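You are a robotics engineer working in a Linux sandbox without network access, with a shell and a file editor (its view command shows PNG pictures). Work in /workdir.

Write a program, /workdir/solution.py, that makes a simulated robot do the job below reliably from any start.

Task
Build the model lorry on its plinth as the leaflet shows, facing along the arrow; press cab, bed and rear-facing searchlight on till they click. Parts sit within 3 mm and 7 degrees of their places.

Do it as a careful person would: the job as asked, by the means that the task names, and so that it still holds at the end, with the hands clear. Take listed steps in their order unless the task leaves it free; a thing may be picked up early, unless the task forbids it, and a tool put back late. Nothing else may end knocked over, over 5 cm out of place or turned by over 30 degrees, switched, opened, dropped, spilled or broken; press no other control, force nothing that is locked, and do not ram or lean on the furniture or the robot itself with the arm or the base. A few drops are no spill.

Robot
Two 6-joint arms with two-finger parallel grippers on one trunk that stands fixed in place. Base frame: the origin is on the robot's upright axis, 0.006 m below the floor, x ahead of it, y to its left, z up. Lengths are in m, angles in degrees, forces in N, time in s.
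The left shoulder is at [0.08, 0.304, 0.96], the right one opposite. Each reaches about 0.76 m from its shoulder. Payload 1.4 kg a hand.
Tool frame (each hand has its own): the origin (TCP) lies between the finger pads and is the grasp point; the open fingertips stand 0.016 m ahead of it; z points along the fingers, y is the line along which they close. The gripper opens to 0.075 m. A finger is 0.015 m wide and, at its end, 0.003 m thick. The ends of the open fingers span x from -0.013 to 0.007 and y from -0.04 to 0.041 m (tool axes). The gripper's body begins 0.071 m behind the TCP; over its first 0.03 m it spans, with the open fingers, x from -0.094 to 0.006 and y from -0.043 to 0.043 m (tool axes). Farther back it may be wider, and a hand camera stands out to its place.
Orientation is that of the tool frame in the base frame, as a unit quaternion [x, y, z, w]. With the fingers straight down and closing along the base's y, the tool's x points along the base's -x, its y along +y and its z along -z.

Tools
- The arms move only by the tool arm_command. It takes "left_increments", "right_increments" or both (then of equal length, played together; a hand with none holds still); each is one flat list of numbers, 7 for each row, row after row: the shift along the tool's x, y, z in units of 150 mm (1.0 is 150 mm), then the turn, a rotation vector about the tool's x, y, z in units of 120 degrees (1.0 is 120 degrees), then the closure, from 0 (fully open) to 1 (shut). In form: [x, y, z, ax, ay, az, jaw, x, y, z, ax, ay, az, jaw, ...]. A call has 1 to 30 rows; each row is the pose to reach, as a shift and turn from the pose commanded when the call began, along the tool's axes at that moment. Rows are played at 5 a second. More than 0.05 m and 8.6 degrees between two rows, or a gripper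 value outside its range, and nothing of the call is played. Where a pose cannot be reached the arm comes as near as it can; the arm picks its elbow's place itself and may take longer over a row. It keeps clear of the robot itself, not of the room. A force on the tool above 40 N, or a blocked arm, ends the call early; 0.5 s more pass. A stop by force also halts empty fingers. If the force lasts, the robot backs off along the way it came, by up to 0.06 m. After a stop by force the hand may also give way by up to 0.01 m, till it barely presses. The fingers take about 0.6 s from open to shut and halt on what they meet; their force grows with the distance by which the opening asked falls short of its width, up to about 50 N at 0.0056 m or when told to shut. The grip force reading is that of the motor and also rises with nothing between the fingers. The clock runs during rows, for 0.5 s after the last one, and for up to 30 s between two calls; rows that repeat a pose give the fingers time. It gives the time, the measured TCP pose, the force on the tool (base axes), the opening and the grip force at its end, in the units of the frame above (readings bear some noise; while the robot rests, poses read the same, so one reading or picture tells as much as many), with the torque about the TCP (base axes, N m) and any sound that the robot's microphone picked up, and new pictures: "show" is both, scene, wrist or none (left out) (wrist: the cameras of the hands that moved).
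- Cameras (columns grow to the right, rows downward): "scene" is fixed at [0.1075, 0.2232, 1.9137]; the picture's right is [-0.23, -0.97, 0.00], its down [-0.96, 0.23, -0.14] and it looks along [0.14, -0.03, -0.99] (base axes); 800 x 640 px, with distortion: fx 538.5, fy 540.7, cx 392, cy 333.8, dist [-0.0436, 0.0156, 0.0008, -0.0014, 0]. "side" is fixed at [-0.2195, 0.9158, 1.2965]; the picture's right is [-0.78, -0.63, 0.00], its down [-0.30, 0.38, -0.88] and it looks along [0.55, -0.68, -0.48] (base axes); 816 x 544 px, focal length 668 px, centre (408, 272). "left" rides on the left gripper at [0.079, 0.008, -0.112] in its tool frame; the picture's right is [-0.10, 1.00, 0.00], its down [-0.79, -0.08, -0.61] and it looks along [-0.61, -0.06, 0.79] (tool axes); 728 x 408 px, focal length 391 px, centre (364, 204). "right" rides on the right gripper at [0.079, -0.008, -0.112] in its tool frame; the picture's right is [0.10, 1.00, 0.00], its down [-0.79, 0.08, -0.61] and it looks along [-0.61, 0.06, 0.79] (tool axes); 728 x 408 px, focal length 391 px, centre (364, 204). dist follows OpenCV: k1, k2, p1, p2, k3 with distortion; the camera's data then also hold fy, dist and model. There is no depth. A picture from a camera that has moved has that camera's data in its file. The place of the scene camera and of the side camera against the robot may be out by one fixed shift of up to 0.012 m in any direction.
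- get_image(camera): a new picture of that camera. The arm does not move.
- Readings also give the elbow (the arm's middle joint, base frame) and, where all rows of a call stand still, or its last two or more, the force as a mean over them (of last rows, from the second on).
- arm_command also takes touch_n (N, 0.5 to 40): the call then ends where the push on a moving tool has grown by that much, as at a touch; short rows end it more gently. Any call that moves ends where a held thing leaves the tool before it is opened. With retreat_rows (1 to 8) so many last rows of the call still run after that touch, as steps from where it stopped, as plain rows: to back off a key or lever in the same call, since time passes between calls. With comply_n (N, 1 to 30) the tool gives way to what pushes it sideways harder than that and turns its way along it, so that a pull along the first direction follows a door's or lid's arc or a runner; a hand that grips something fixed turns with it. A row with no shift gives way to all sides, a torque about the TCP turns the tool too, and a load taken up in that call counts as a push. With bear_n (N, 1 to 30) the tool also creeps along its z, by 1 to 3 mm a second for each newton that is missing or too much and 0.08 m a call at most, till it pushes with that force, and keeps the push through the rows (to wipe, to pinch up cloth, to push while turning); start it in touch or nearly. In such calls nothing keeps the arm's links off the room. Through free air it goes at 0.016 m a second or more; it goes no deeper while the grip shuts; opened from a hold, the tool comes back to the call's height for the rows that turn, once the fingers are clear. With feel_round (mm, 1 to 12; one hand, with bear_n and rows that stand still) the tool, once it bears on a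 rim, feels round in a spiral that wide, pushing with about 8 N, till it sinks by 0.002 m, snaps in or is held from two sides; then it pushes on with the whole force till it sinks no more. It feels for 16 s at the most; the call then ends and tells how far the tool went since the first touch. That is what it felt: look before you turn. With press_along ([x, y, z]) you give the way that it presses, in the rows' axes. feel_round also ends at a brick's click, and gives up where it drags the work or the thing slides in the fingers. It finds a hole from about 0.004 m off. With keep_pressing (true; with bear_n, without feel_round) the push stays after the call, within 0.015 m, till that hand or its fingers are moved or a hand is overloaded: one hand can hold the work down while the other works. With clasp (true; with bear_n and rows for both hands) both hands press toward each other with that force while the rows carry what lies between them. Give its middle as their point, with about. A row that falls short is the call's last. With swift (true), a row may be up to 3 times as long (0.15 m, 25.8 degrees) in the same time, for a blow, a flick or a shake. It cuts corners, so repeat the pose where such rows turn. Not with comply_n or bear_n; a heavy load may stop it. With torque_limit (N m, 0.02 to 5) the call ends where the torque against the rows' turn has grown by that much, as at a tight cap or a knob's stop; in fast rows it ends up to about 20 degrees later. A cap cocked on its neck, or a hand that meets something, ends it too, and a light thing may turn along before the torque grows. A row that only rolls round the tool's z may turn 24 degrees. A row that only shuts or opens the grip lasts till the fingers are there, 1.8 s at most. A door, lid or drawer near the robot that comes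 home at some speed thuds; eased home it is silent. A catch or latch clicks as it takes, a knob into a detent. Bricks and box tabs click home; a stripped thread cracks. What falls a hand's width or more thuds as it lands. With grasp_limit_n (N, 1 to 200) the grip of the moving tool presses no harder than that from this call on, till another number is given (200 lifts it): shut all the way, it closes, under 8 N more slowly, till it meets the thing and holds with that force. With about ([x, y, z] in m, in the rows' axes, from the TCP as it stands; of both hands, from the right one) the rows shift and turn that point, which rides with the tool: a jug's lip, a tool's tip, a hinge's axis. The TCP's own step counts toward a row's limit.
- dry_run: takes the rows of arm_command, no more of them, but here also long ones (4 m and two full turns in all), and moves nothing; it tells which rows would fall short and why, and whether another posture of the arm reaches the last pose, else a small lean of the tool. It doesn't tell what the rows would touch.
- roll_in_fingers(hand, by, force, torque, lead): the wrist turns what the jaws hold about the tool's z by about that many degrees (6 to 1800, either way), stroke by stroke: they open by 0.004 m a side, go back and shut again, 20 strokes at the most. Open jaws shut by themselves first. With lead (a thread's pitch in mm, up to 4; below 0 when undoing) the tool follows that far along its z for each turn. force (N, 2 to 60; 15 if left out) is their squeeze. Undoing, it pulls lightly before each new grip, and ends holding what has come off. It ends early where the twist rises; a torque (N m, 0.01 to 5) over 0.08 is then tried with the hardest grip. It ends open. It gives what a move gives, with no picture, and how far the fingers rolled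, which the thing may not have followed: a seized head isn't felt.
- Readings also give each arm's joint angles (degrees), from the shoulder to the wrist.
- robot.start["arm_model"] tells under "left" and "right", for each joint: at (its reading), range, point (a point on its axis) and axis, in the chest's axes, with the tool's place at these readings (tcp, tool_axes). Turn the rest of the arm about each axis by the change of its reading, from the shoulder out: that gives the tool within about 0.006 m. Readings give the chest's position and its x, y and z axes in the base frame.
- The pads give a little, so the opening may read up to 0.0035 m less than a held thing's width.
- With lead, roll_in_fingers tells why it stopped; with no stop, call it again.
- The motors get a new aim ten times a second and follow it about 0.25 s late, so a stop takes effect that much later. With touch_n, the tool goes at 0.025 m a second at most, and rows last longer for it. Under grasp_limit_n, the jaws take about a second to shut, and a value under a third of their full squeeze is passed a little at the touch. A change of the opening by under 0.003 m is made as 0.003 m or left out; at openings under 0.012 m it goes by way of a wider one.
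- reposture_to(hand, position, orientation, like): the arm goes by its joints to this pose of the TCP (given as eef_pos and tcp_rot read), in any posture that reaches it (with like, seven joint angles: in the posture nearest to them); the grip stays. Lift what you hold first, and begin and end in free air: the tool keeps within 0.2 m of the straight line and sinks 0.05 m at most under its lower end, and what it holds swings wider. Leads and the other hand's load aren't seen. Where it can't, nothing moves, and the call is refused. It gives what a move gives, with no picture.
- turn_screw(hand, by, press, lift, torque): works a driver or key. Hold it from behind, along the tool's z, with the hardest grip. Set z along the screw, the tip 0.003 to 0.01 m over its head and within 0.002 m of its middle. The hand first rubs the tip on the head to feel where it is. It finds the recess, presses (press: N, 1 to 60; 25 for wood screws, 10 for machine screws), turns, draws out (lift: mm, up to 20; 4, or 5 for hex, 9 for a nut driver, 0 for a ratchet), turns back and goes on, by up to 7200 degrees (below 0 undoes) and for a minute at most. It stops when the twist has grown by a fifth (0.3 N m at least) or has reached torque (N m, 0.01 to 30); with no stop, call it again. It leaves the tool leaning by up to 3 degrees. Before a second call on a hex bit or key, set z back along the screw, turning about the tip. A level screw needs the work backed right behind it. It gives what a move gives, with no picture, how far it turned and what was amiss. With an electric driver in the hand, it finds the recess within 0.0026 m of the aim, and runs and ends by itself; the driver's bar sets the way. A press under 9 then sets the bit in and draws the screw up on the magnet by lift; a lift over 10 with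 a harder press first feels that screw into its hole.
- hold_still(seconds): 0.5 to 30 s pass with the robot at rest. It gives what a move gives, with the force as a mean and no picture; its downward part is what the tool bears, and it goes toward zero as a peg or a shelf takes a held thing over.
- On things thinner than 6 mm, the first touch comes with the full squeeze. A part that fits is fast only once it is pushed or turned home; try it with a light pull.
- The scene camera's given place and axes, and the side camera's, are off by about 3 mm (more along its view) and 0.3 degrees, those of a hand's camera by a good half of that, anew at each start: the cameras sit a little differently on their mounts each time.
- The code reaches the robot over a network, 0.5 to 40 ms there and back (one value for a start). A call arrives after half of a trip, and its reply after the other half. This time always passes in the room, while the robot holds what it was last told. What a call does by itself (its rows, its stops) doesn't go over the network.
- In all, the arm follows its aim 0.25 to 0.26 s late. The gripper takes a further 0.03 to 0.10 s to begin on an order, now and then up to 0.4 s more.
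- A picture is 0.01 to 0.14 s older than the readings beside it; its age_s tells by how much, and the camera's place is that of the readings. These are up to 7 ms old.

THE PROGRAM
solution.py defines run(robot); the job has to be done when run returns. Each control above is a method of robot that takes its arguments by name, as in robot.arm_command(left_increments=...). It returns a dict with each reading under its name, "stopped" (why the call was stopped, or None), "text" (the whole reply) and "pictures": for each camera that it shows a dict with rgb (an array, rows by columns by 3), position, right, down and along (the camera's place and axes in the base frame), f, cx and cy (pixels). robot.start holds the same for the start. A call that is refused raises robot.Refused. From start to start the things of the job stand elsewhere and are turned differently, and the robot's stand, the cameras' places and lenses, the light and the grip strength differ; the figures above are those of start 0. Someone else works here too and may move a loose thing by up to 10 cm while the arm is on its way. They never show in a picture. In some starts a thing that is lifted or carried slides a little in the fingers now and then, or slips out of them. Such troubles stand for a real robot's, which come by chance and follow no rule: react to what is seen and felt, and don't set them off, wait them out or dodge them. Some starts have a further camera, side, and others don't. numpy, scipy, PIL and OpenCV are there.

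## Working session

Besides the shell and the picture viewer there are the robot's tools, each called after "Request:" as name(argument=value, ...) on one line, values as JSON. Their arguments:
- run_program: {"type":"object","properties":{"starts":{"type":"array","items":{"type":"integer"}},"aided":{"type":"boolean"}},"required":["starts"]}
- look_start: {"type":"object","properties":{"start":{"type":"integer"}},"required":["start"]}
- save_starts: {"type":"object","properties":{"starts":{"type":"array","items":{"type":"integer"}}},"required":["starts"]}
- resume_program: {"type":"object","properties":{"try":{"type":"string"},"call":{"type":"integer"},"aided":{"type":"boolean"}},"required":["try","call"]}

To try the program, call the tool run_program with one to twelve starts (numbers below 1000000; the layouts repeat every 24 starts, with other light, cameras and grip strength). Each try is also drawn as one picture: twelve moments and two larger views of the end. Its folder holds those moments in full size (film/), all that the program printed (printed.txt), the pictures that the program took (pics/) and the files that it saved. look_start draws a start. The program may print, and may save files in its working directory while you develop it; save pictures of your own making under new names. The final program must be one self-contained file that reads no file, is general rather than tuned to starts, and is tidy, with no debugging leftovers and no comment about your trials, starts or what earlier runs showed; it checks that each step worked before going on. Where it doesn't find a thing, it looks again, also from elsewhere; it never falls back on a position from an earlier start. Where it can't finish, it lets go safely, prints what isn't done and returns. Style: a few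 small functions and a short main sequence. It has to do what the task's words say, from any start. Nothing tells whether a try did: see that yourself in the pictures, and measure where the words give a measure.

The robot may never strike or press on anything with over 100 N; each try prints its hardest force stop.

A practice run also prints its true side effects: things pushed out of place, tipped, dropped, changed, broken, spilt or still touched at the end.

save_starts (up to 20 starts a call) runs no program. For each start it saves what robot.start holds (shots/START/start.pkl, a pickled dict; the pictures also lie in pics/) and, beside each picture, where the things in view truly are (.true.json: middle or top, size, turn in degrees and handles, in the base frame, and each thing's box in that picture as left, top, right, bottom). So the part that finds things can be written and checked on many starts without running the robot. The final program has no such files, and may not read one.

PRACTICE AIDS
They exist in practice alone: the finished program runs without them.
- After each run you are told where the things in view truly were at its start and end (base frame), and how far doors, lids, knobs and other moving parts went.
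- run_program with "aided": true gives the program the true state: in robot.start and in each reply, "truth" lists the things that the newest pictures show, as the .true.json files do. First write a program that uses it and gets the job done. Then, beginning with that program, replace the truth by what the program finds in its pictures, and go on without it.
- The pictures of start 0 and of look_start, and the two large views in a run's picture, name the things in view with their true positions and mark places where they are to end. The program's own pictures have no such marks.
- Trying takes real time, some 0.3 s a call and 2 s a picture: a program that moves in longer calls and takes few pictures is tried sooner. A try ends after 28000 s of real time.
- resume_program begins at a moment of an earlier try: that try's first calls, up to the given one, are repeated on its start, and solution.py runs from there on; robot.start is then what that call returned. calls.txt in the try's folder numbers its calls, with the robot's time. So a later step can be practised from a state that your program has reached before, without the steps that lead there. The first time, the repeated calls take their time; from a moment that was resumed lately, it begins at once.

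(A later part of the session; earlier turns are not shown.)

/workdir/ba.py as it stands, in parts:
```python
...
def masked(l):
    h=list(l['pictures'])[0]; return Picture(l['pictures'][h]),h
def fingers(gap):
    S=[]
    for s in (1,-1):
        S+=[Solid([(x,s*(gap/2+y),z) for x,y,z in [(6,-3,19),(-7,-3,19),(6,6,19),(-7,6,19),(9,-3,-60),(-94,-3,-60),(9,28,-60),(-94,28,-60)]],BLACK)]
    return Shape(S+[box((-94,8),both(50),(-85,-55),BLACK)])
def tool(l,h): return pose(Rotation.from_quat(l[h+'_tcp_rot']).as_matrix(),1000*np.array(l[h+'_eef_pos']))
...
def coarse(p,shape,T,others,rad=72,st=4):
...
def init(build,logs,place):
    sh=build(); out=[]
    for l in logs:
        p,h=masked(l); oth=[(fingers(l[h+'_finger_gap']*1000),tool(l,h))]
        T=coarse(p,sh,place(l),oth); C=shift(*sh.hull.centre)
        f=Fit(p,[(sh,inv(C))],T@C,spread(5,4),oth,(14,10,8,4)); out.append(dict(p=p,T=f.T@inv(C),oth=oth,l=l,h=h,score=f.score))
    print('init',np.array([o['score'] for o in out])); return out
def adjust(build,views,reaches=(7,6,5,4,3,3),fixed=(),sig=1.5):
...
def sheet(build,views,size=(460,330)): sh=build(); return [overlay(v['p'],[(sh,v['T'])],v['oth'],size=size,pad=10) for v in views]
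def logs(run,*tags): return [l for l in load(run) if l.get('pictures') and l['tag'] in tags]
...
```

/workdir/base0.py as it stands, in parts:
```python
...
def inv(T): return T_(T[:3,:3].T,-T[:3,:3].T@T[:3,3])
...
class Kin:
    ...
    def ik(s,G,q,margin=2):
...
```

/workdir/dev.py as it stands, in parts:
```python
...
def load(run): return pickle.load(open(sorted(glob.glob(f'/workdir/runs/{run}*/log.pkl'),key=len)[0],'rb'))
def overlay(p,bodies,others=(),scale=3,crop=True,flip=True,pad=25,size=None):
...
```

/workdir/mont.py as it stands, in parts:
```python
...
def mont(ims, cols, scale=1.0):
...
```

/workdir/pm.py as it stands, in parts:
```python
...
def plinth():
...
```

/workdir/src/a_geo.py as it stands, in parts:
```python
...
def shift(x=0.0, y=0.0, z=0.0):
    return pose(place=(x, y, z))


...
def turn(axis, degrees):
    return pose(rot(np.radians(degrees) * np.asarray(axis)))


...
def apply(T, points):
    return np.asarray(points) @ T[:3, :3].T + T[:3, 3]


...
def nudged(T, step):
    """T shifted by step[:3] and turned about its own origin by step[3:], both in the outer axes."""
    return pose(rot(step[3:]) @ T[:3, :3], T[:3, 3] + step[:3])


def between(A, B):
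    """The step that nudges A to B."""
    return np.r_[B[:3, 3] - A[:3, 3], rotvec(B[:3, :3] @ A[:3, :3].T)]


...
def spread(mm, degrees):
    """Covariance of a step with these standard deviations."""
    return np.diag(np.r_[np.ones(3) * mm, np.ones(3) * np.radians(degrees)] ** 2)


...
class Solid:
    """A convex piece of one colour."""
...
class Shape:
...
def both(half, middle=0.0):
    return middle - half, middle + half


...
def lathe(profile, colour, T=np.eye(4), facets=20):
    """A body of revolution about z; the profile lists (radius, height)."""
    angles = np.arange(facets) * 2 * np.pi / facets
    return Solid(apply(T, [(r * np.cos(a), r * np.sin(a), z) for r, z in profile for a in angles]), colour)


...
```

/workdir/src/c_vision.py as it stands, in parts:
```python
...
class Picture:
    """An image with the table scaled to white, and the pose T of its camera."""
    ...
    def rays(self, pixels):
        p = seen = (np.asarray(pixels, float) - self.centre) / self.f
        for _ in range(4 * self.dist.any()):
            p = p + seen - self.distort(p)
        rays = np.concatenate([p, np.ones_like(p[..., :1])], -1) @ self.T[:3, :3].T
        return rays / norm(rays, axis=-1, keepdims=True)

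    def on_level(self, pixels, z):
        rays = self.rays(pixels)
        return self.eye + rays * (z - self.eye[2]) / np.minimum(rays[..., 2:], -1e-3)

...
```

View /workdir/v/a.png

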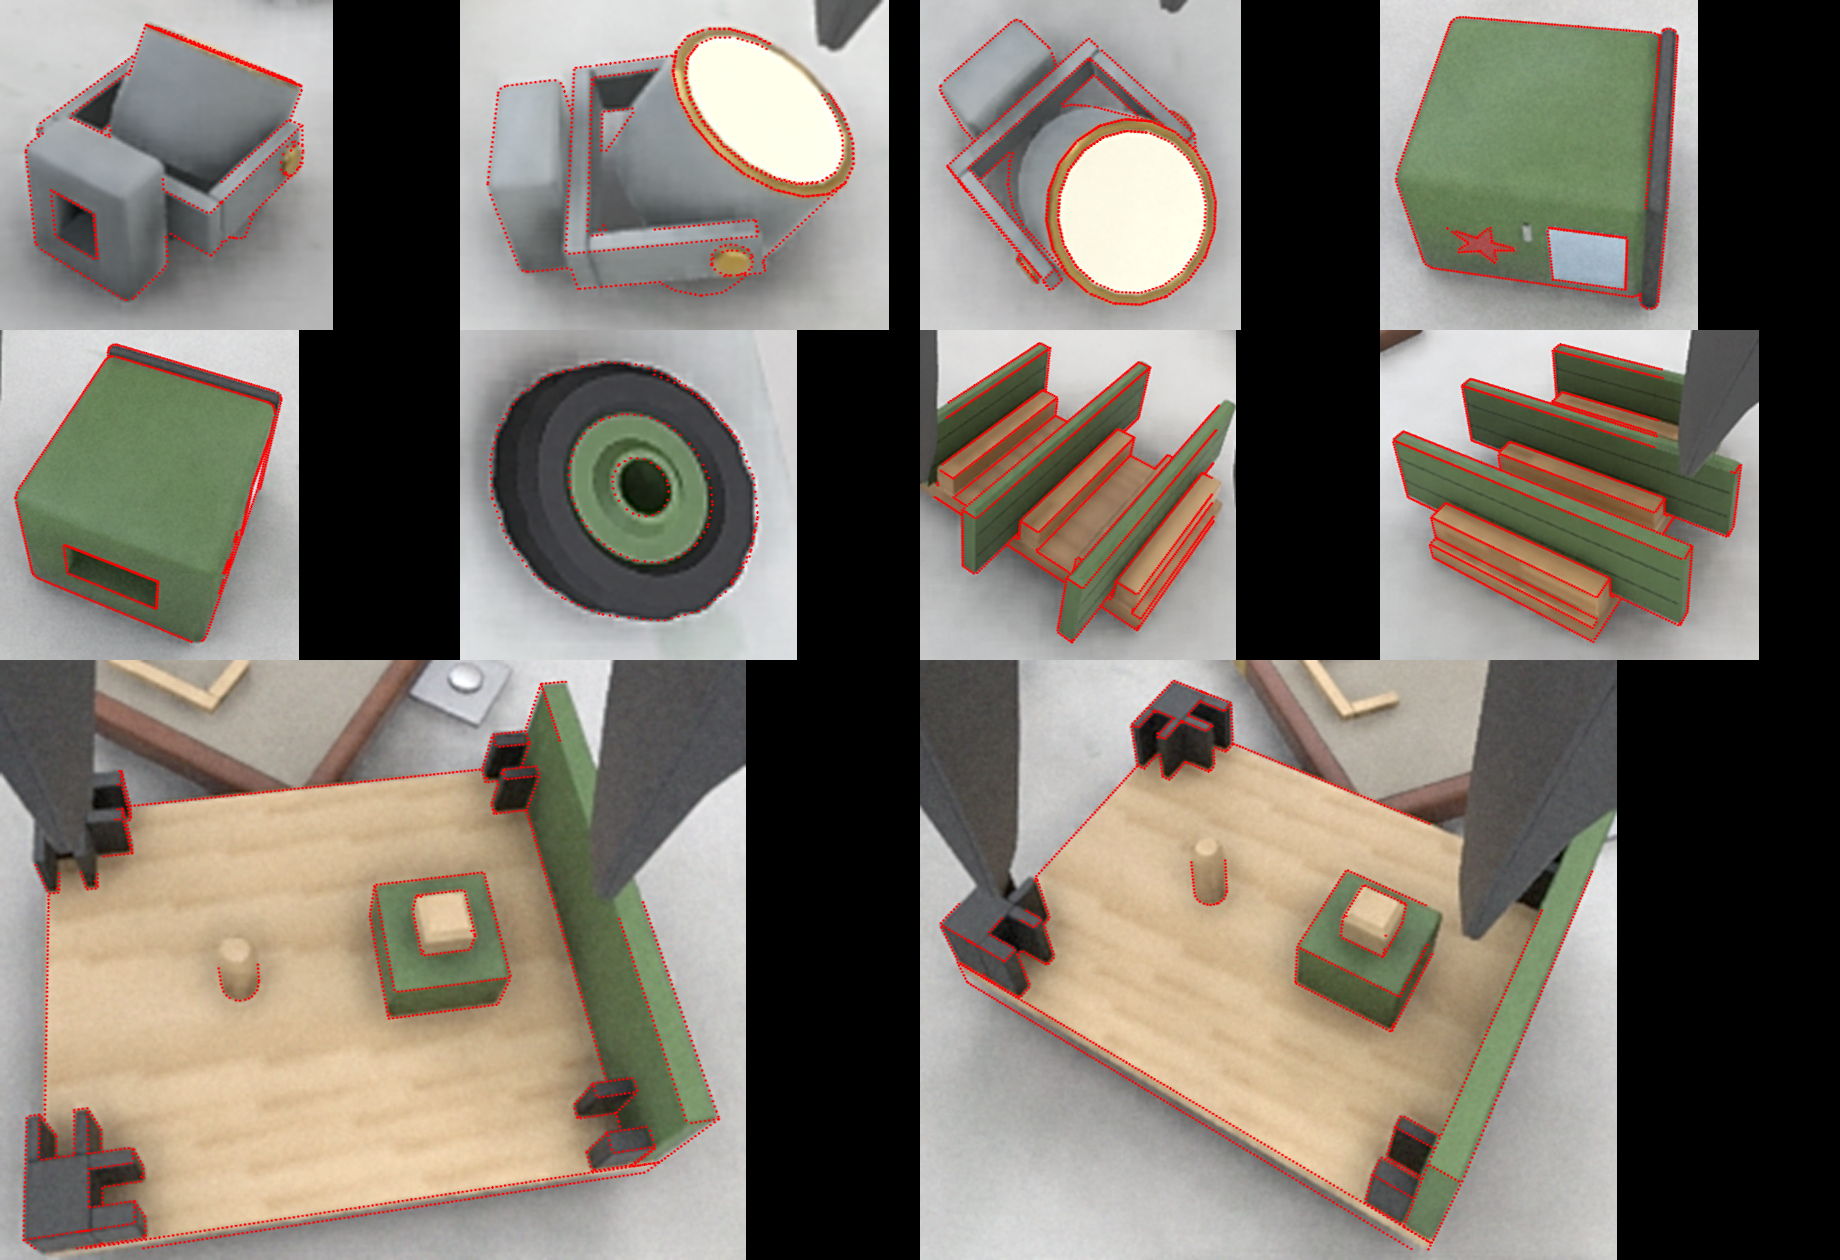

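```bash
cd /workdir; cat > cal0.py <<'E'
from ba import *
import base0
from scipy.optimize import least_squares
st=pickle.load(open('shots/1/start.pkl','rb'))
try: obs=pickle.load(open('obs1.pkl','rb'))
except:
    L=logs('005_start1','plinth'); sh=plinth(); obs=[]
    for v in init(plinth,L,lambda l:shift(410,-31,749)@turn(Z,94)):
        f=Fit(v['p'],[(sh,np.eye(4))],v['T'],spread(8,4),v['oth'],(24,20,14,10,8,4,3)); l=v['l'];h=v['h']
        if f.score<.75: continue
        k=base0.Kin(st,h); q=np.radians(l[h+'_joint angles'])[[0,1,3,4,5,6]]; qc=k.ik(l['cmd'][h],q,0)[0]
        obs.append(dict(h=h,q=q,lag=qc-q,seen=inv(v['p'].T)@f.T,mount=inv(tool(l,h))@v['p'].T,cov=f.cov,T=f.T))
    pickle.dump(obs,open('obs1.pkl','wb'))
K={h:base0.Kin(st,h) for h in ('left','right')}
def fk(h,q): T=K[h].fk(q); T[:3,3]*=1000; return T
def grav(h,q):
    T,J,P=K[h].fk(q,True); A=J[3:].T
    com=[(1,1.4,(P[1]+P[2])/2),(2,1.0,(P[2]+P[3])/2),(3,.45,(P[3]+P[4])/2),(4,.4,P[5]),(5,.75,apply(T,[-.04,0,-.09]))]
    return np.array([sum(A[j]@np.cross(c-P[j],[0,0,-9.81*m]) for i,m,c in com if i>=j) for j in range(6)])
if __name__=='__main__':
  for h in K:
    O=[o for o in obs if o['h']==h]; M=O[0]['mount']; P0=shift(410,-31,749)@turn(Z,94)
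    for o in O: o['g']=grav(h,o['q'])
    print(h,len(O),'raw',np.std([between(P0,o['T'])*[1,1,1,57.3,57.3,57.3] for o in O],0),np.mean([between(P0,o['T'])*[1,1,1,57.3,57.3,57.3] for o in O],0))
    for use in ([1,0,0,0,0],[1,1,0,0,0],[1,0,1,0,0],[1,0,0,1,0],[1,0,0,0,1],[1,1,1,0,0],[1,1,0,1,0],[1,1,1,1,0],[1,1,1,1,1]):
        def res(x,raw=False):
            Pl=nudged(P0,np.r_[x[:3],0,0,x[3]/57.3]); Mo=nudged(M,np.r_[x[4:7],x[7:10]/57.3]); c=x[10:].reshape(-1,6)*np.array(use)[:,None]; R=[]
            for o in O:
                dq=np.radians(c[0]+c[1]*o['g']+c[2]*np.sign(o['lag'])+c[3]*np.tanh(o['g']/.05)+c[4]*(o['q']-O[0]['q']))
                R.append(between(Pl,fk(h,o['q']+dq)@Mo@o['seen'])*[1,1,1,57.3,57.3,57.3])
            if raw: return np.array(R)
            return np.r_[(np.array(R)/[.5,.5,.5,.15,.15,.15]).ravel(),x[:3]/10,x[4:7]/2,x[7:10]/.2,x[10:]/3]
        x=least_squares(res,np.zeros(40)).x
        print(use,res(x,True).std(0),x[:10])
        if sum(use)!=2: print(x[10:].reshape(-1,6)[np.array(use)>0])
E
python3 cal0.py
```

```text
init [0.47 0.89 0.52 0.93 0.92 0.97 0.93 0.56 0.91 0.9  0.91 0.97 0.97 0.97 0.9  0.57 0.36 0.94 0.92 0.51 0.5  0.52 0.95 0.54 0.42 0.48 0.87 0.9  0.9  0.77 0.46 0.91 0.9
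 0.93 0.95 0.42 0.97]
left 10 raw [1.49 1.72 1.62 0.47 0.31 0.12] [ 1.96 31.42  2.14  2.02  2.81 -0.46]
[1, 0, 0, 0, 0] [0.63 0.7  0.47 0.07 0.09 0.12] [ 4.37  0.91  1.71 -2.69 -1.34  0.5   1.17  0.05  0.26 -0.01]
[[ 2.77 -0.04  0.2  -3.68  0.62  0.48]]
[1, 1, 0, 0, 0] [0.62 0.7  0.45 0.08 0.08 0.12] [ 4.15  1.13  3.97 -2.72 -1.35  0.52  1.24  0.08  0.23 -0.02]
[1, 0, 1, 0, 0] [0.22 0.36 0.48 0.06 0.07 0.07] [ 4.92  0.38  1.12 -2.56 -1.28  0.42  1.37  0.02  0.24 -0.01]
[1, 0, 0, 1, 0] [0.59 0.67 0.45 0.08 0.1  0.12] [ 4.88  0.42  1.66 -2.66 -1.22  0.55  0.81  0.05  0.37 -0.02]
[1, 0, 0, 0, 1] [0.63 0.69 0.46 0.08 0.08 0.12] [ 5.44  0.08  1.81 -2.69 -0.96  0.45  0.76  0.06  0.25 -0.01]
[1, 1, 1, 0, 0] [0.21 0.36 0.46 0.07 0.07 0.07] [ 4.32  0.96  3.43 -2.67 -1.29  0.45  1.12  0.05  0.24 -0.01]
[[ 2.77 -0.77 -0.76 -3.37  0.62  0.5 ]
 [ 0.    0.06  0.13  0.15  0.01 -0.03]
 [-0.11 -0.01  0.03  0.   -0.03 -0.04]]
[1, 1, 0, 1, 0] [0.59 0.66 0.44 0.09 0.09 0.12] [ 4.55  0.74  2.91 -2.75 -1.15  0.6   1.4   0.08  0.32 -0.02]
[[ 2.78 -0.21 -0.27 -3.28  0.61  0.42]
 [ 0.    0.03  0.08  0.28  0.55 -0.02]
 [-0.   -0.21 -0.27 -0.17 -0.15 -0.3 ]]
[1, 1, 1, 1, 0] [0.21 0.36 0.45 0.07 0.07 0.07] [ 4.35  0.93  3.44 -2.7  -1.26  0.48  1.13  0.05  0.25 -0.01]
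[[ 2.77 -0.42 -0.58 -3.3   0.61  0.47]
 [ 0.    0.06  0.2   0.17  0.03 -0.02]
 [-0.12 -0.01  0.03  0.   -0.04 -0.05]
 [ 0.   -0.42 -0.58 -0.07 -0.02 -0.44]]
[1, 1, 1, 1, 1] [0.2  0.29 0.4  0.06 0.05 0.07] [ 6.97 -1.2  -0.21 -2.88 -0.56  0.46  0.54  0.1   0.17 -0.01]
[[ 2.96 -1.48 -1.1  -3.43  0.66  0.41]
 [ 0.    0.34  0.2   0.85 -0.04 -0.04]
 [-0.13 -0.02  0.02 -0.   -0.06 -0.04]
 [-0.   -1.48 -1.1  -0.07  0.03 -0.76]
 [-1.45 -1.87  0.11  0.56 -0.24 -0.11]]
right 14 raw [0.95 1.46 1.31 0.28 0.35 0.24] [ 2.4  16.98  6.29 -0.73  0.04 -0.18]
[1, 0, 0, 0, 0] [0.68 0.68 0.71 0.1  0.11 0.17] [ 8.67  9.64  5.   -0.52  0.23 -0.46  2.29  0.06  0.1   0.  ]
[[-1.64 -0.61  0.84 -0.63 -0.69 -1.3 ]]
[1, 1, 0, 0, 0] [0.56 0.7  0.69 0.1  0.08 0.17] [ 9.36 10.17  2.41 -0.43  0.24 -0.42  3.01  0.    0.06  0.  ]
[1, 0, 1, 0, 0] [0.62 0.57 0.71 0.07 0.1  0.16] [ 8.98  9.73  3.68 -0.58  0.44 -0.48  3.03  0.07  0.08  0.  ]
[1, 0, 0, 1, 0] [0.52 0.69 0.71 0.06 0.07 0.17] [ 9.08  9.96  2.7  -0.46  0.32 -0.46  3.8   0.05  0.02  0.  ]
[1, 0, 0, 0, 1] [0.66 0.69 0.68 0.1  0.1  0.15] [ 9.2  10.24  9.32 -0.35  0.04 -0.39  0.16  0.01  0.08  0.  ]
[1, 1, 1, 0, 0] [0.51 0.57 0.65 0.07 0.07 0.16] [ 9.    9.73  3.47 -0.5   0.4  -0.43  3.13  0.01  0.04  0.  ]
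[[-1.55 -1.04 -0.52 -0.72 -0.63 -1.33]
 [ 0.    0.05  0.25  0.38 -0.14  0.02]
 [-0.11 -0.04 -0.01 -0.04 -0.07 -0.04]]
[1, 1, 0, 1, 0] [0.5  0.67 0.68 0.08 0.06 0.17] [ 9.01  9.9   2.93 -0.48  0.19 -0.45  2.9   0.04  0.02  0.  ]
[[-1.63 -0.3  -0.23 -0.85 -0.63 -1.33]
 [ 0.    0.02  0.26 -0.03 -0.57  0.03]
 [ 0.   -0.3  -0.23  0.09  0.18  0.66]]
[1, 1, 1, 1, 0] [0.44 0.53 0.65 0.07 0.06 0.16] [ 8.75  9.53  4.16 -0.53  0.35 -0.47  3.06  0.05  0.01  0.  ]
[[-1.55 -0.61 -0.12 -0.64 -0.62 -1.29]
 [ 0.    0.06  0.21  0.25 -0.67  0.03]
 [-0.11 -0.04 -0.01 -0.03 -0.02 -0.03]
 [-0.   -0.61 -0.12  0.03  0.2   0.56]]
[1, 1, 1, 1, 1] [0.47 0.43 0.59 0.05 0.07 0.08] [ 9.82 10.75  2.47 -0.6   0.21 -0.3  -0.87  0.08 -0.04 -0.  ]
[[-1.77 -0.21 -0.17 -1.44 -0.67 -1.44]
 [-0.    0.05  0.25  0.98 -0.8   0.03]
 [-0.12 -0.05 -0.01 -0.05 -0.03 -0.09]
 [-0.   -0.21 -0.17 -0.    0.26  0.64]
 [-1.63 -0.42 -0.32  0.66 -0.11 -0.11]]
```

```bash
cd /workdir
cat > fing.py <<'E'
from ba import *
def hand(gap):
    V=P('fin'); S=[]
    secs=[(V('z0',16),V('a0',-3.5),V('b0',3),V('t0',2)),(V('z1',-5),V('a1',-20),V('b1',4),V('t1',6)),(-30,V('a2',-48),V('b2',5),V('t2',13)),(V('z3',-50),V('a3',-93),V('b3',6),V('t3',21))]
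    secs+=[(V('z4',-60),)+secs[-1][1:]]
    for s in (1,-1):
        for A,B in zip(secs,secs[1:]): S+=[Solid([(x,s*(gap/2+y),z) for z,a,b,t in (A,B) for x in (a,b) for y in (0,t)],BLACK)]
    return Shape(S)
if __name__=='__main__':
    views=[]; b=lambda:hand(75)
    for l in logs('005_start9','grip'):
        if l['left_finger_gap']<.07: continue
        p,h=masked(l); oth=[(fingers(75),tool(l,h))]; T=tool(l,'left')
        sh=Shape(b().solids+[box((-85,2),both(43),(-80,-60),BLACK),lathe([(28,-160),(28,-80)],BLACK,shift(-44))])
        T=coarse(p,sh,T,oth,48,2); f=Fit(p,[(b(),np.eye(4))],T,spread(3,2),oth,(8,6,4)); views.append(dict(p=p,T=f.T,oth=oth+[(Shape(sh.solids[-2:]),f.T)]))
    n=len(views)
    for s in range(0,24,2):
        st=pickle.load(open(f'shots/{s}/start.pkl','rb'))
        for h in ('left','right'):
            p=Picture(st['pictures'][h]); T=tool(st,h); f=Fit(p,[(b(),np.eye(4))],T,spread(2,.2),[],(14,10,4))
            views.append(dict(p=p,T=f.T,T0=T,oth=[(Shape([box((-85,8),both(70),(-80,-52),BLACK)]),T)]))
    adjust(b,views,(12,12,10,8,6,5,4,3),sig=3)
    E=np.array([between(np.eye(4),inv(v['T0'])@v['T'])*[1,1,1,57.3,57.3,57.3] for v in views[n:]]); print(E[::2].mean(0),E[1::2].mean(0),E.std(0))
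    cv2.imwrite('v/a.png',np.vstack([mont(sheet(b,views[:4],(400,300))+[np.zeros((1,400,3),np.uint8)],4)[:300],mont(sheet(b,views[n:n+2],(800,400))+[np.zeros((1,800,3),np.uint8)],2)[:380]]))
E
python3 fing.py; python3 - <<'E'
from ba import *
ims=[]
sh=Shape([box((-120,120),both(380),(835,893),BLACK),lathe([(25,893),(25,1400)],BLACK,shift(-60))])
for s,c in ((0,'scene'),(0,'side')):
    p=Picture(pickle.load(open(f'shots/{s}/start.pkl','rb'))['pictures'][c]); ims.append(overlay(p,[(sh,np.eye(4))],scale=1,crop=False,flip=False))
cv2.imwrite('v/b.png',mont(ims,2))
st=pickle.load(open(f'shots/0/start.pkl','rb'))['pictures']; a,b=Picture(st['scene']),Picture(st['side'])
def tri(u,v):
    r,s=a.rays(u),b.rays(v); t=np.linalg.lstsq(np.c_[r,-s],b.eye-a.eye,rcond=None)[0]; return a.eye+t[0]*r,b.eye+t[1]*s
print(tri((302,529),(611,445)),tri((518,457),(725,258)))
L=inv(shift(689,324,746)@turn(Z,15))
print(apply(L,tri((141,125),(50,139))),apply(L,tri((348,29),(242,80))),apply(L,tri((386,160),(322,227))))
print(apply(L,b.on_level([(170,335),(48,304)],746)))
print('table',a.on_level([(35,226),(160,507),(661,245),(515,0)],746))
E
```

```text
rms 0.34 scores [0.3  0.16 0.27 0.41 0.39 0.28 0.7  0.67 0.74 0.85 0.7  0.68 0.68 0.66 0.75 0.63 0.75 0.61 0.66 0.68 0.7  0.65 0.62 0.74 0.6  0.65 0.72 0.55 0.64 0.67]
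z0=10.86? a0=-7.94? b0=3.06? t0=3.08 z1=-2.11? a1=-20.98? b1=-0.77? t1=7.36 a2=-41.31? b2=3.74? t2=9.66 z3=-55.85? a3=-85.54? b3=3.19? t3=19.51 z4=-64.82?
[ 4.24  0.21  3.88  0.45 -3.27  0.33] [ 3.13 -0.51  3.71 -0.47 -3.29 -0.34] [1.35 1.24 1.48 0.51 0.16 0.42]
(array([-72.63, 439.39, 857.72]), array([-76.37, 437.95, 858.06])) (array([-36.72,   7.81, 863.7 ]), array([-49.67,   4.21, 866.22]))
[[ 64.28 211.49 277.88]
 [ 60.33 207.94 274.35]] [[  62.44 -204.38  268.58]
 [  55.49 -208.65  264.78]] [[ -83.53 -203.09   -0.28]
 [ -94.67 -207.96   -4.02]]
[[-83.72 209.4    0.  ]
 [149.95 218.88   0.  ]]
table [[ 694.21  923.38  746.  ]
 [  19.11  746.37  746.  ]
 [ 323.52 -456.58  746.  ]
 [ 996.07 -296.3   746.  ]]
```

View /workdir/v/a.png

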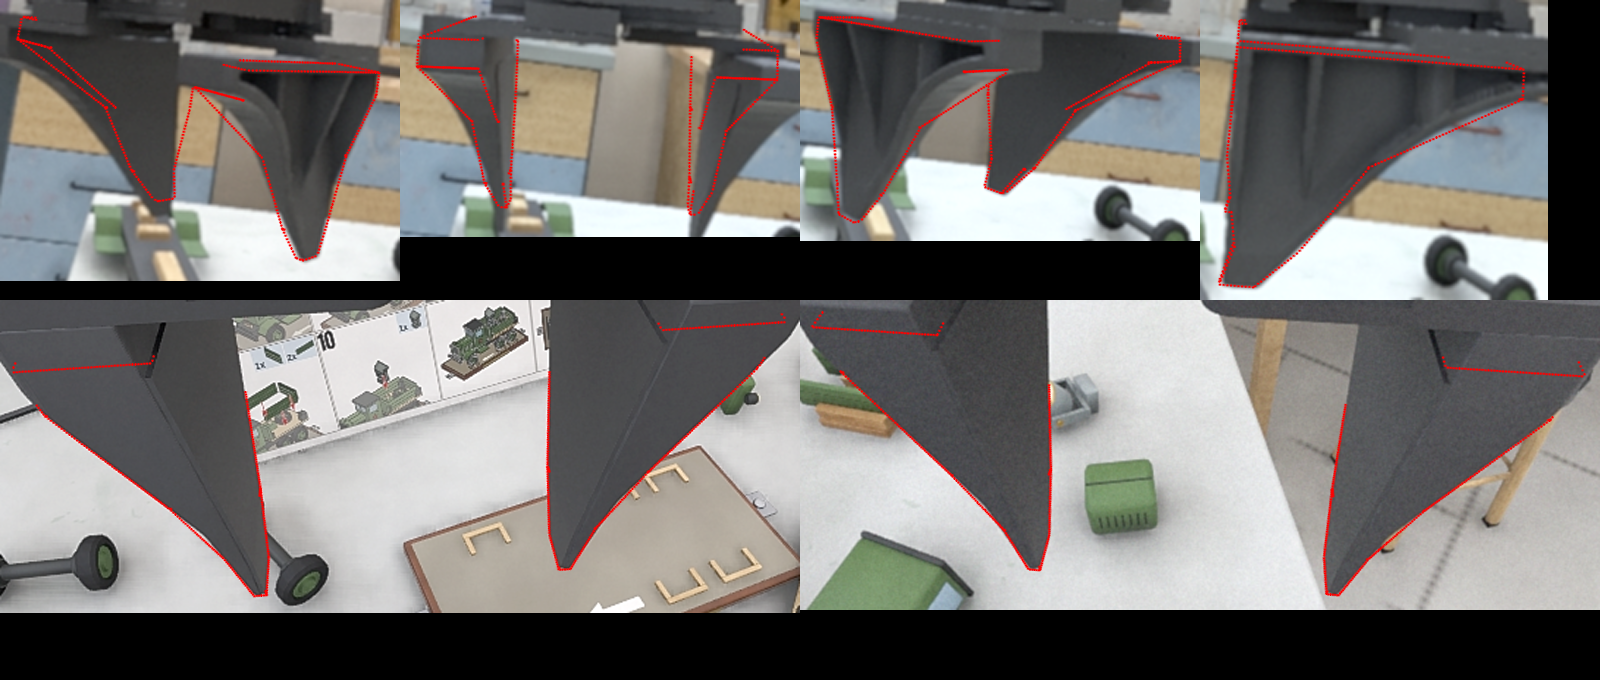

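View /workdir/v/b.png

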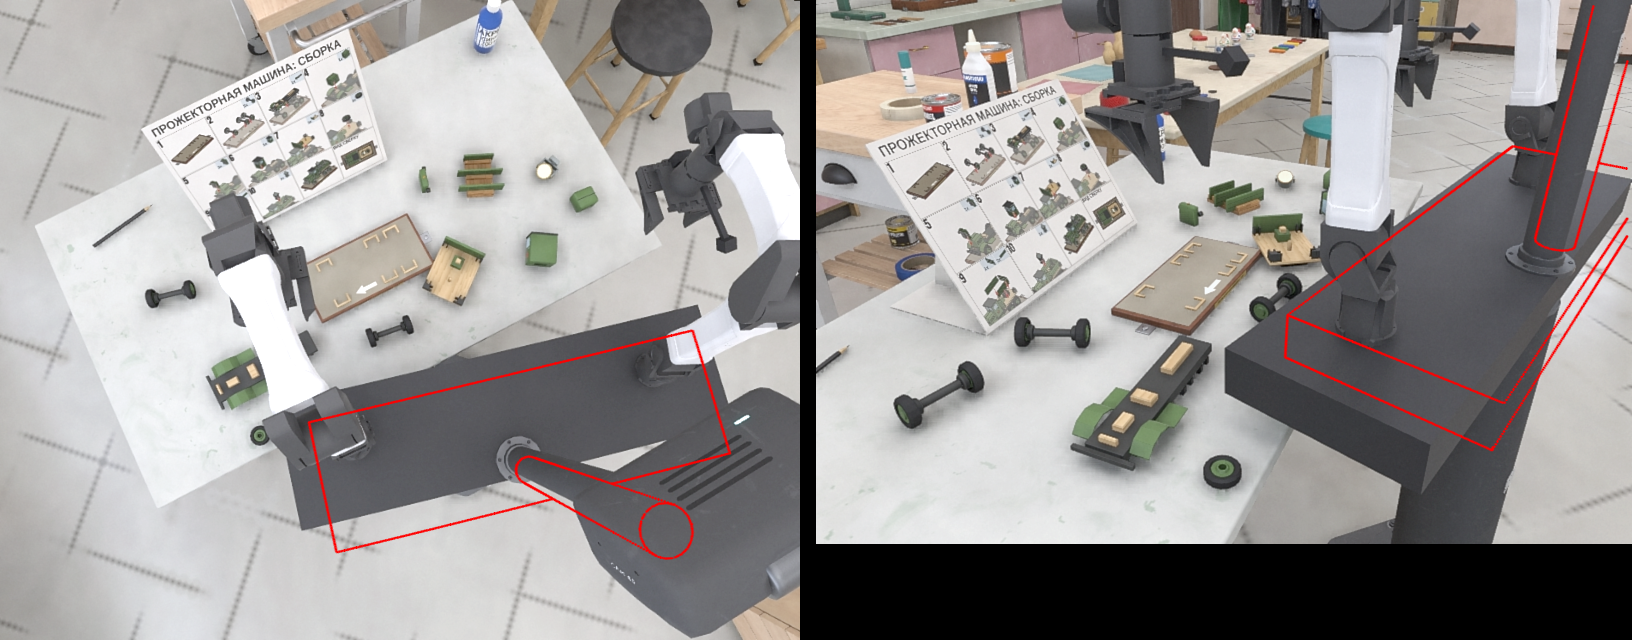

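```bash
cd /workdir && ls -la && ls runs && cat src/a_geo.py
```

```text
total 156
drwxr-xr-x  8 agent agent  4096 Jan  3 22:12 .
drwxr-xr-x 22 root  root   4096 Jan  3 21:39 ..
-rw-r--r--  1 agent agent  1468 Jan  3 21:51 avg.py
-rw-r--r--  1 agent agent  4311 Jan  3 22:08 ba.py
-rw-r--r--  1 agent agent  3644 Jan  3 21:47 base0.py
-rw-r--r--  1 agent agent  2233 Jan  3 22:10 cal0.py
-rw-r--r--  1 agent agent  1018 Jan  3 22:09 dev.py
-rw-r--r--  1 agent agent  6144 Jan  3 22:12 dims.json
-rw-r--r--  1 agent agent   785 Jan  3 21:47 ex1.py
-rw-r--r--  1 agent agent  1378 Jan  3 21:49 ex2.py
-rw-r--r--  1 agent agent  3441 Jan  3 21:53 ex3.py
-rw-r--r--  1 agent agent  1885 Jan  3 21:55 ex4.py
-rw-r--r--  1 agent agent  1651 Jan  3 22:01 ex5.py
-rw-r--r--  1 agent agent  1974 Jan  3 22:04 ex6.py
-rw-r--r--  1 agent agent  1673 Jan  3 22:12 fing.py
-rw-r--r--  1 agent agent  1011 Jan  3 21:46 lay.py
-rw-r--r--  1 agent agent   616 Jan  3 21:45 mont.py
-rw-r--r--  1 agent agent 23777 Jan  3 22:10 obs1.pkl
-rw-r--r--  1 agent agent   958 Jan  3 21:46 ortho.py
drwxr-xr-x  2 agent agent  4096 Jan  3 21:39 pics
-rw-r--r--  1 agent agent  1129 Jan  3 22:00 plot.py
-rw-r--r--  1 agent agent  5973 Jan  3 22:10 pm.py
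drwxr-xr-x 12 agent agent  4096 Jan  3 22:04 runs
drwxr-xr-x 26 agent agent  4096 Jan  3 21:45 shots
-rw-r--r--  1 agent agent   241 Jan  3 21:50 show.py
-rw-r--r--  1 agent agent  5618 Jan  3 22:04 solution.py
drwxr-xr-x  2 agent agent  4096 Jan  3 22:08 src
drwxr-xr-x  3 agent agent  4096 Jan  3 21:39 start0
drwxr-xr-x  2 agent agent  4096 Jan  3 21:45 v
003_start0
004_start0
005_start1
005_start16
005_start2
005_start9
006_start16
006_start9
007_start16
008_start16
"""Builds the model lorry on its plinth, part by part in the leaflet's order.

Lengths are in mm and poses are 4x4 matrices. Things are found by fitting their shapes to the
pictures. The lorry's frame lies on the middle of the plinth's top, x along the arrow, z up.
"""
import itertools

import cv2
import numpy as np
from scipy.spatial import ConvexHull
from scipy.spatial.transform import Rotation

norm = np.linalg.norm
X, Y, Z = np.eye(3)


# ---------------------------------------------------------------- poses

def pose(rotation=np.eye(3), place=(0, 0, 0)):
    T = np.eye(4)
    T[:3, :3], T[:3, 3] = rotation, place
    return T


def shift(x=0.0, y=0.0, z=0.0):
    return pose(place=(x, y, z))


def rot(vector):
    return cv2.Rodrigues(np.asarray(vector, float))[0]


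def turn(axis, degrees):
    return pose(rot(np.radians(degrees) * np.asarray(axis)))


def inv(T):
    return pose(T[:3, :3].T, -T[:3, :3].T @ T[:3, 3])


def apply(T, points):
    return np.asarray(points) @ T[:3, :3].T + T[:3, 3]


def rotvec(R):
    v = np.array([R[2, 1] - R[1, 2], R[0, 2] - R[2, 0], R[1, 0] - R[0, 1]]) / 2
    cos = (R[0, 0] + R[1, 1] + R[2, 2] - 1) / 2
    if cos < -0.99:
        return Rotation.from_matrix(R[:3, :3]).as_rotvec()
    return v * np.arctan2(norm(v), cos) / max(norm(v), 1e-12)


def nudged(T, step):
    """T shifted by step[:3] and turned about its own origin by step[3:], both in the outer axes."""
    return pose(rot(step[3:]) @ T[:3, :3], T[:3, 3] + step[:3])


def between(A, B):
    """The step that nudges A to B."""
    return np.r_[B[:3, 3] - A[:3, 3], rotvec(B[:3, :3] @ A[:3, :3].T)]


def apart(A, B):
    step = between(A, B)
    return norm(step[:3]), np.degrees(norm(step[3:]))


def lever(arm):
    """Maps a step about one point to the same motion about a point that lies `arm` farther on."""
    M = np.eye(6)
    M[:3, 3:] = np.cross(np.eye(3), arm).T
    return M


def spread(mm, degrees):
    """Covariance of a step with these standard deviations."""
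    return np.diag(np.r_[np.ones(3) * mm, np.ones(3) * np.radians(degrees)] ** 2)


# ---------------------------------------------------------------- shapes

class Solid:
    """A convex piece of one colour."""

    def __init__(self, points, colour):
        hull = ConvexHull(np.asarray(points, float))
        self.planes, face = np.unique(hull.equations.round(4), axis=0, return_inverse=True)
        self.points, self.colour = hull.points[hull.vertices], np.array(colour, float)
        self.centre = (self.points.min(0) + self.points.max(0)) / 2
        self.radius = norm(self.points - self.centre, axis=1).max()
        face = face.ravel()
        i, k = np.nonzero(face[:, None] < face[hull.neighbors])
        self.edges = hull.points[np.c_[hull.simplices[i, (k + 1) % 3], hull.simplices[i, (k + 2) % 3]]]
        self.sides = self.planes[np.c_[face[i], face[hull.neighbors[i, k]]]]


class Shape:
    def __init__(self, solids):
        self.solids = solids
        self.edges = np.concatenate([s.edges for s in solids])
        self.sides = np.concatenate([s.sides for s in solids])
        self.hull = Solid(np.concatenate([s.points for s in solids]), (0, 0, 0))


def box(x, y, z, colour, T=np.eye(4)):
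    return Solid(apply(T, list(itertools.product(x, y, z))), colour)


def both(half, middle=0.0):
    return middle - half, middle + half


def tenon(x, y, z, bevel, colour):
    top = itertools.product((x[0] + bevel, x[1] - bevel), (y[0] + bevel, y[1] - bevel), z[1:])
    return Solid([*itertools.product(x, y, (z[0], z[1] - bevel)), *top], colour)


def rounded(x, y, z, radius, colour):
    ball = np.array([v for v in itertools.product((-1, -0.58, 0, 0.58, 1), repeat=3) if max(np.abs(v)) == 1
                     and (0 in v or min(np.abs(v)) == 1)])
    cores = np.array(list(itertools.product(*[(a + radius, b - radius) for a, b in (x, y, z)])))
    return Solid((cores[:, None] + radius * ball / norm(ball, axis=1)[:, None]).reshape(-1, 3), colour)


def lathe(profile, colour, T=np.eye(4), facets=20):
    """A body of revolution about z; the profile lists (radius, height)."""
    angles = np.arange(facets) * 2 * np.pi / facets
    return Solid(apply(T, [(r * np.cos(a), r * np.sin(a), z) for r, z in profile for a in angles]), colour)


def prism(outline, z, colour, T=np.eye(4)):
    return Solid(apply(T, [(x, y, h) for x, y in outline for h in z]), colour)


def cast(bodies, eye, rays):
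    """Distance, shaded colour and body number of what each unit ray meets among (shape, pose) bodies."""
    depth, which = np.full(len(rays), np.inf), np.full(len(rays), -1)
    colour = np.tile(TABLE, (len(rays), 1))

    def towards(solid, origin, dirs):
        gap = solid.centre - origin
        reach = gap @ gap - solid.radius ** 2
        return np.nonzero(dirs @ gap > (np.sqrt(reach) if reach > 0 else -np.inf))[0]

    for number, (shape, T) in enumerate(bodies):
        origin, dirs = apply(inv(T), eye), rays @ T[:3, :3]
        near = towards(shape.hull, origin, dirs)
        dirs = dirs[near].astype(np.float32)
        for solid in shape.solids if len(near) else ():
            some = towards(solid, origin, dirs)
            height = (solid.planes[:, :3] @ origin + solid.planes[:, 3]).astype(np.float32)
            front = height > 0
            if not len(some) or not front.any():
                continue
            scaled = (solid.planes[:, :3] / -np.where(height == 0, -1e-6, height)[:, None]).astype(np.float32)
            nearness = scaled[front] @ dirs[some].T
            enter, leave = nearness.min(0), (scaled[~front] @ dirs[some].T).max(0)
            hit = (enter > leave) & (enter > 1 / depth[near[some]])
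            index = near[some[hit]]
            up = (solid.planes[front, :3] @ T[2, :3])[nearness[:, hit].argmin(0)]
            depth[index], which[index] = 1 / enter[hit], number
            colour[index] = solid.colour * (0.68 + 0.32 * up)[:, None]
    return depth, colour, which
```

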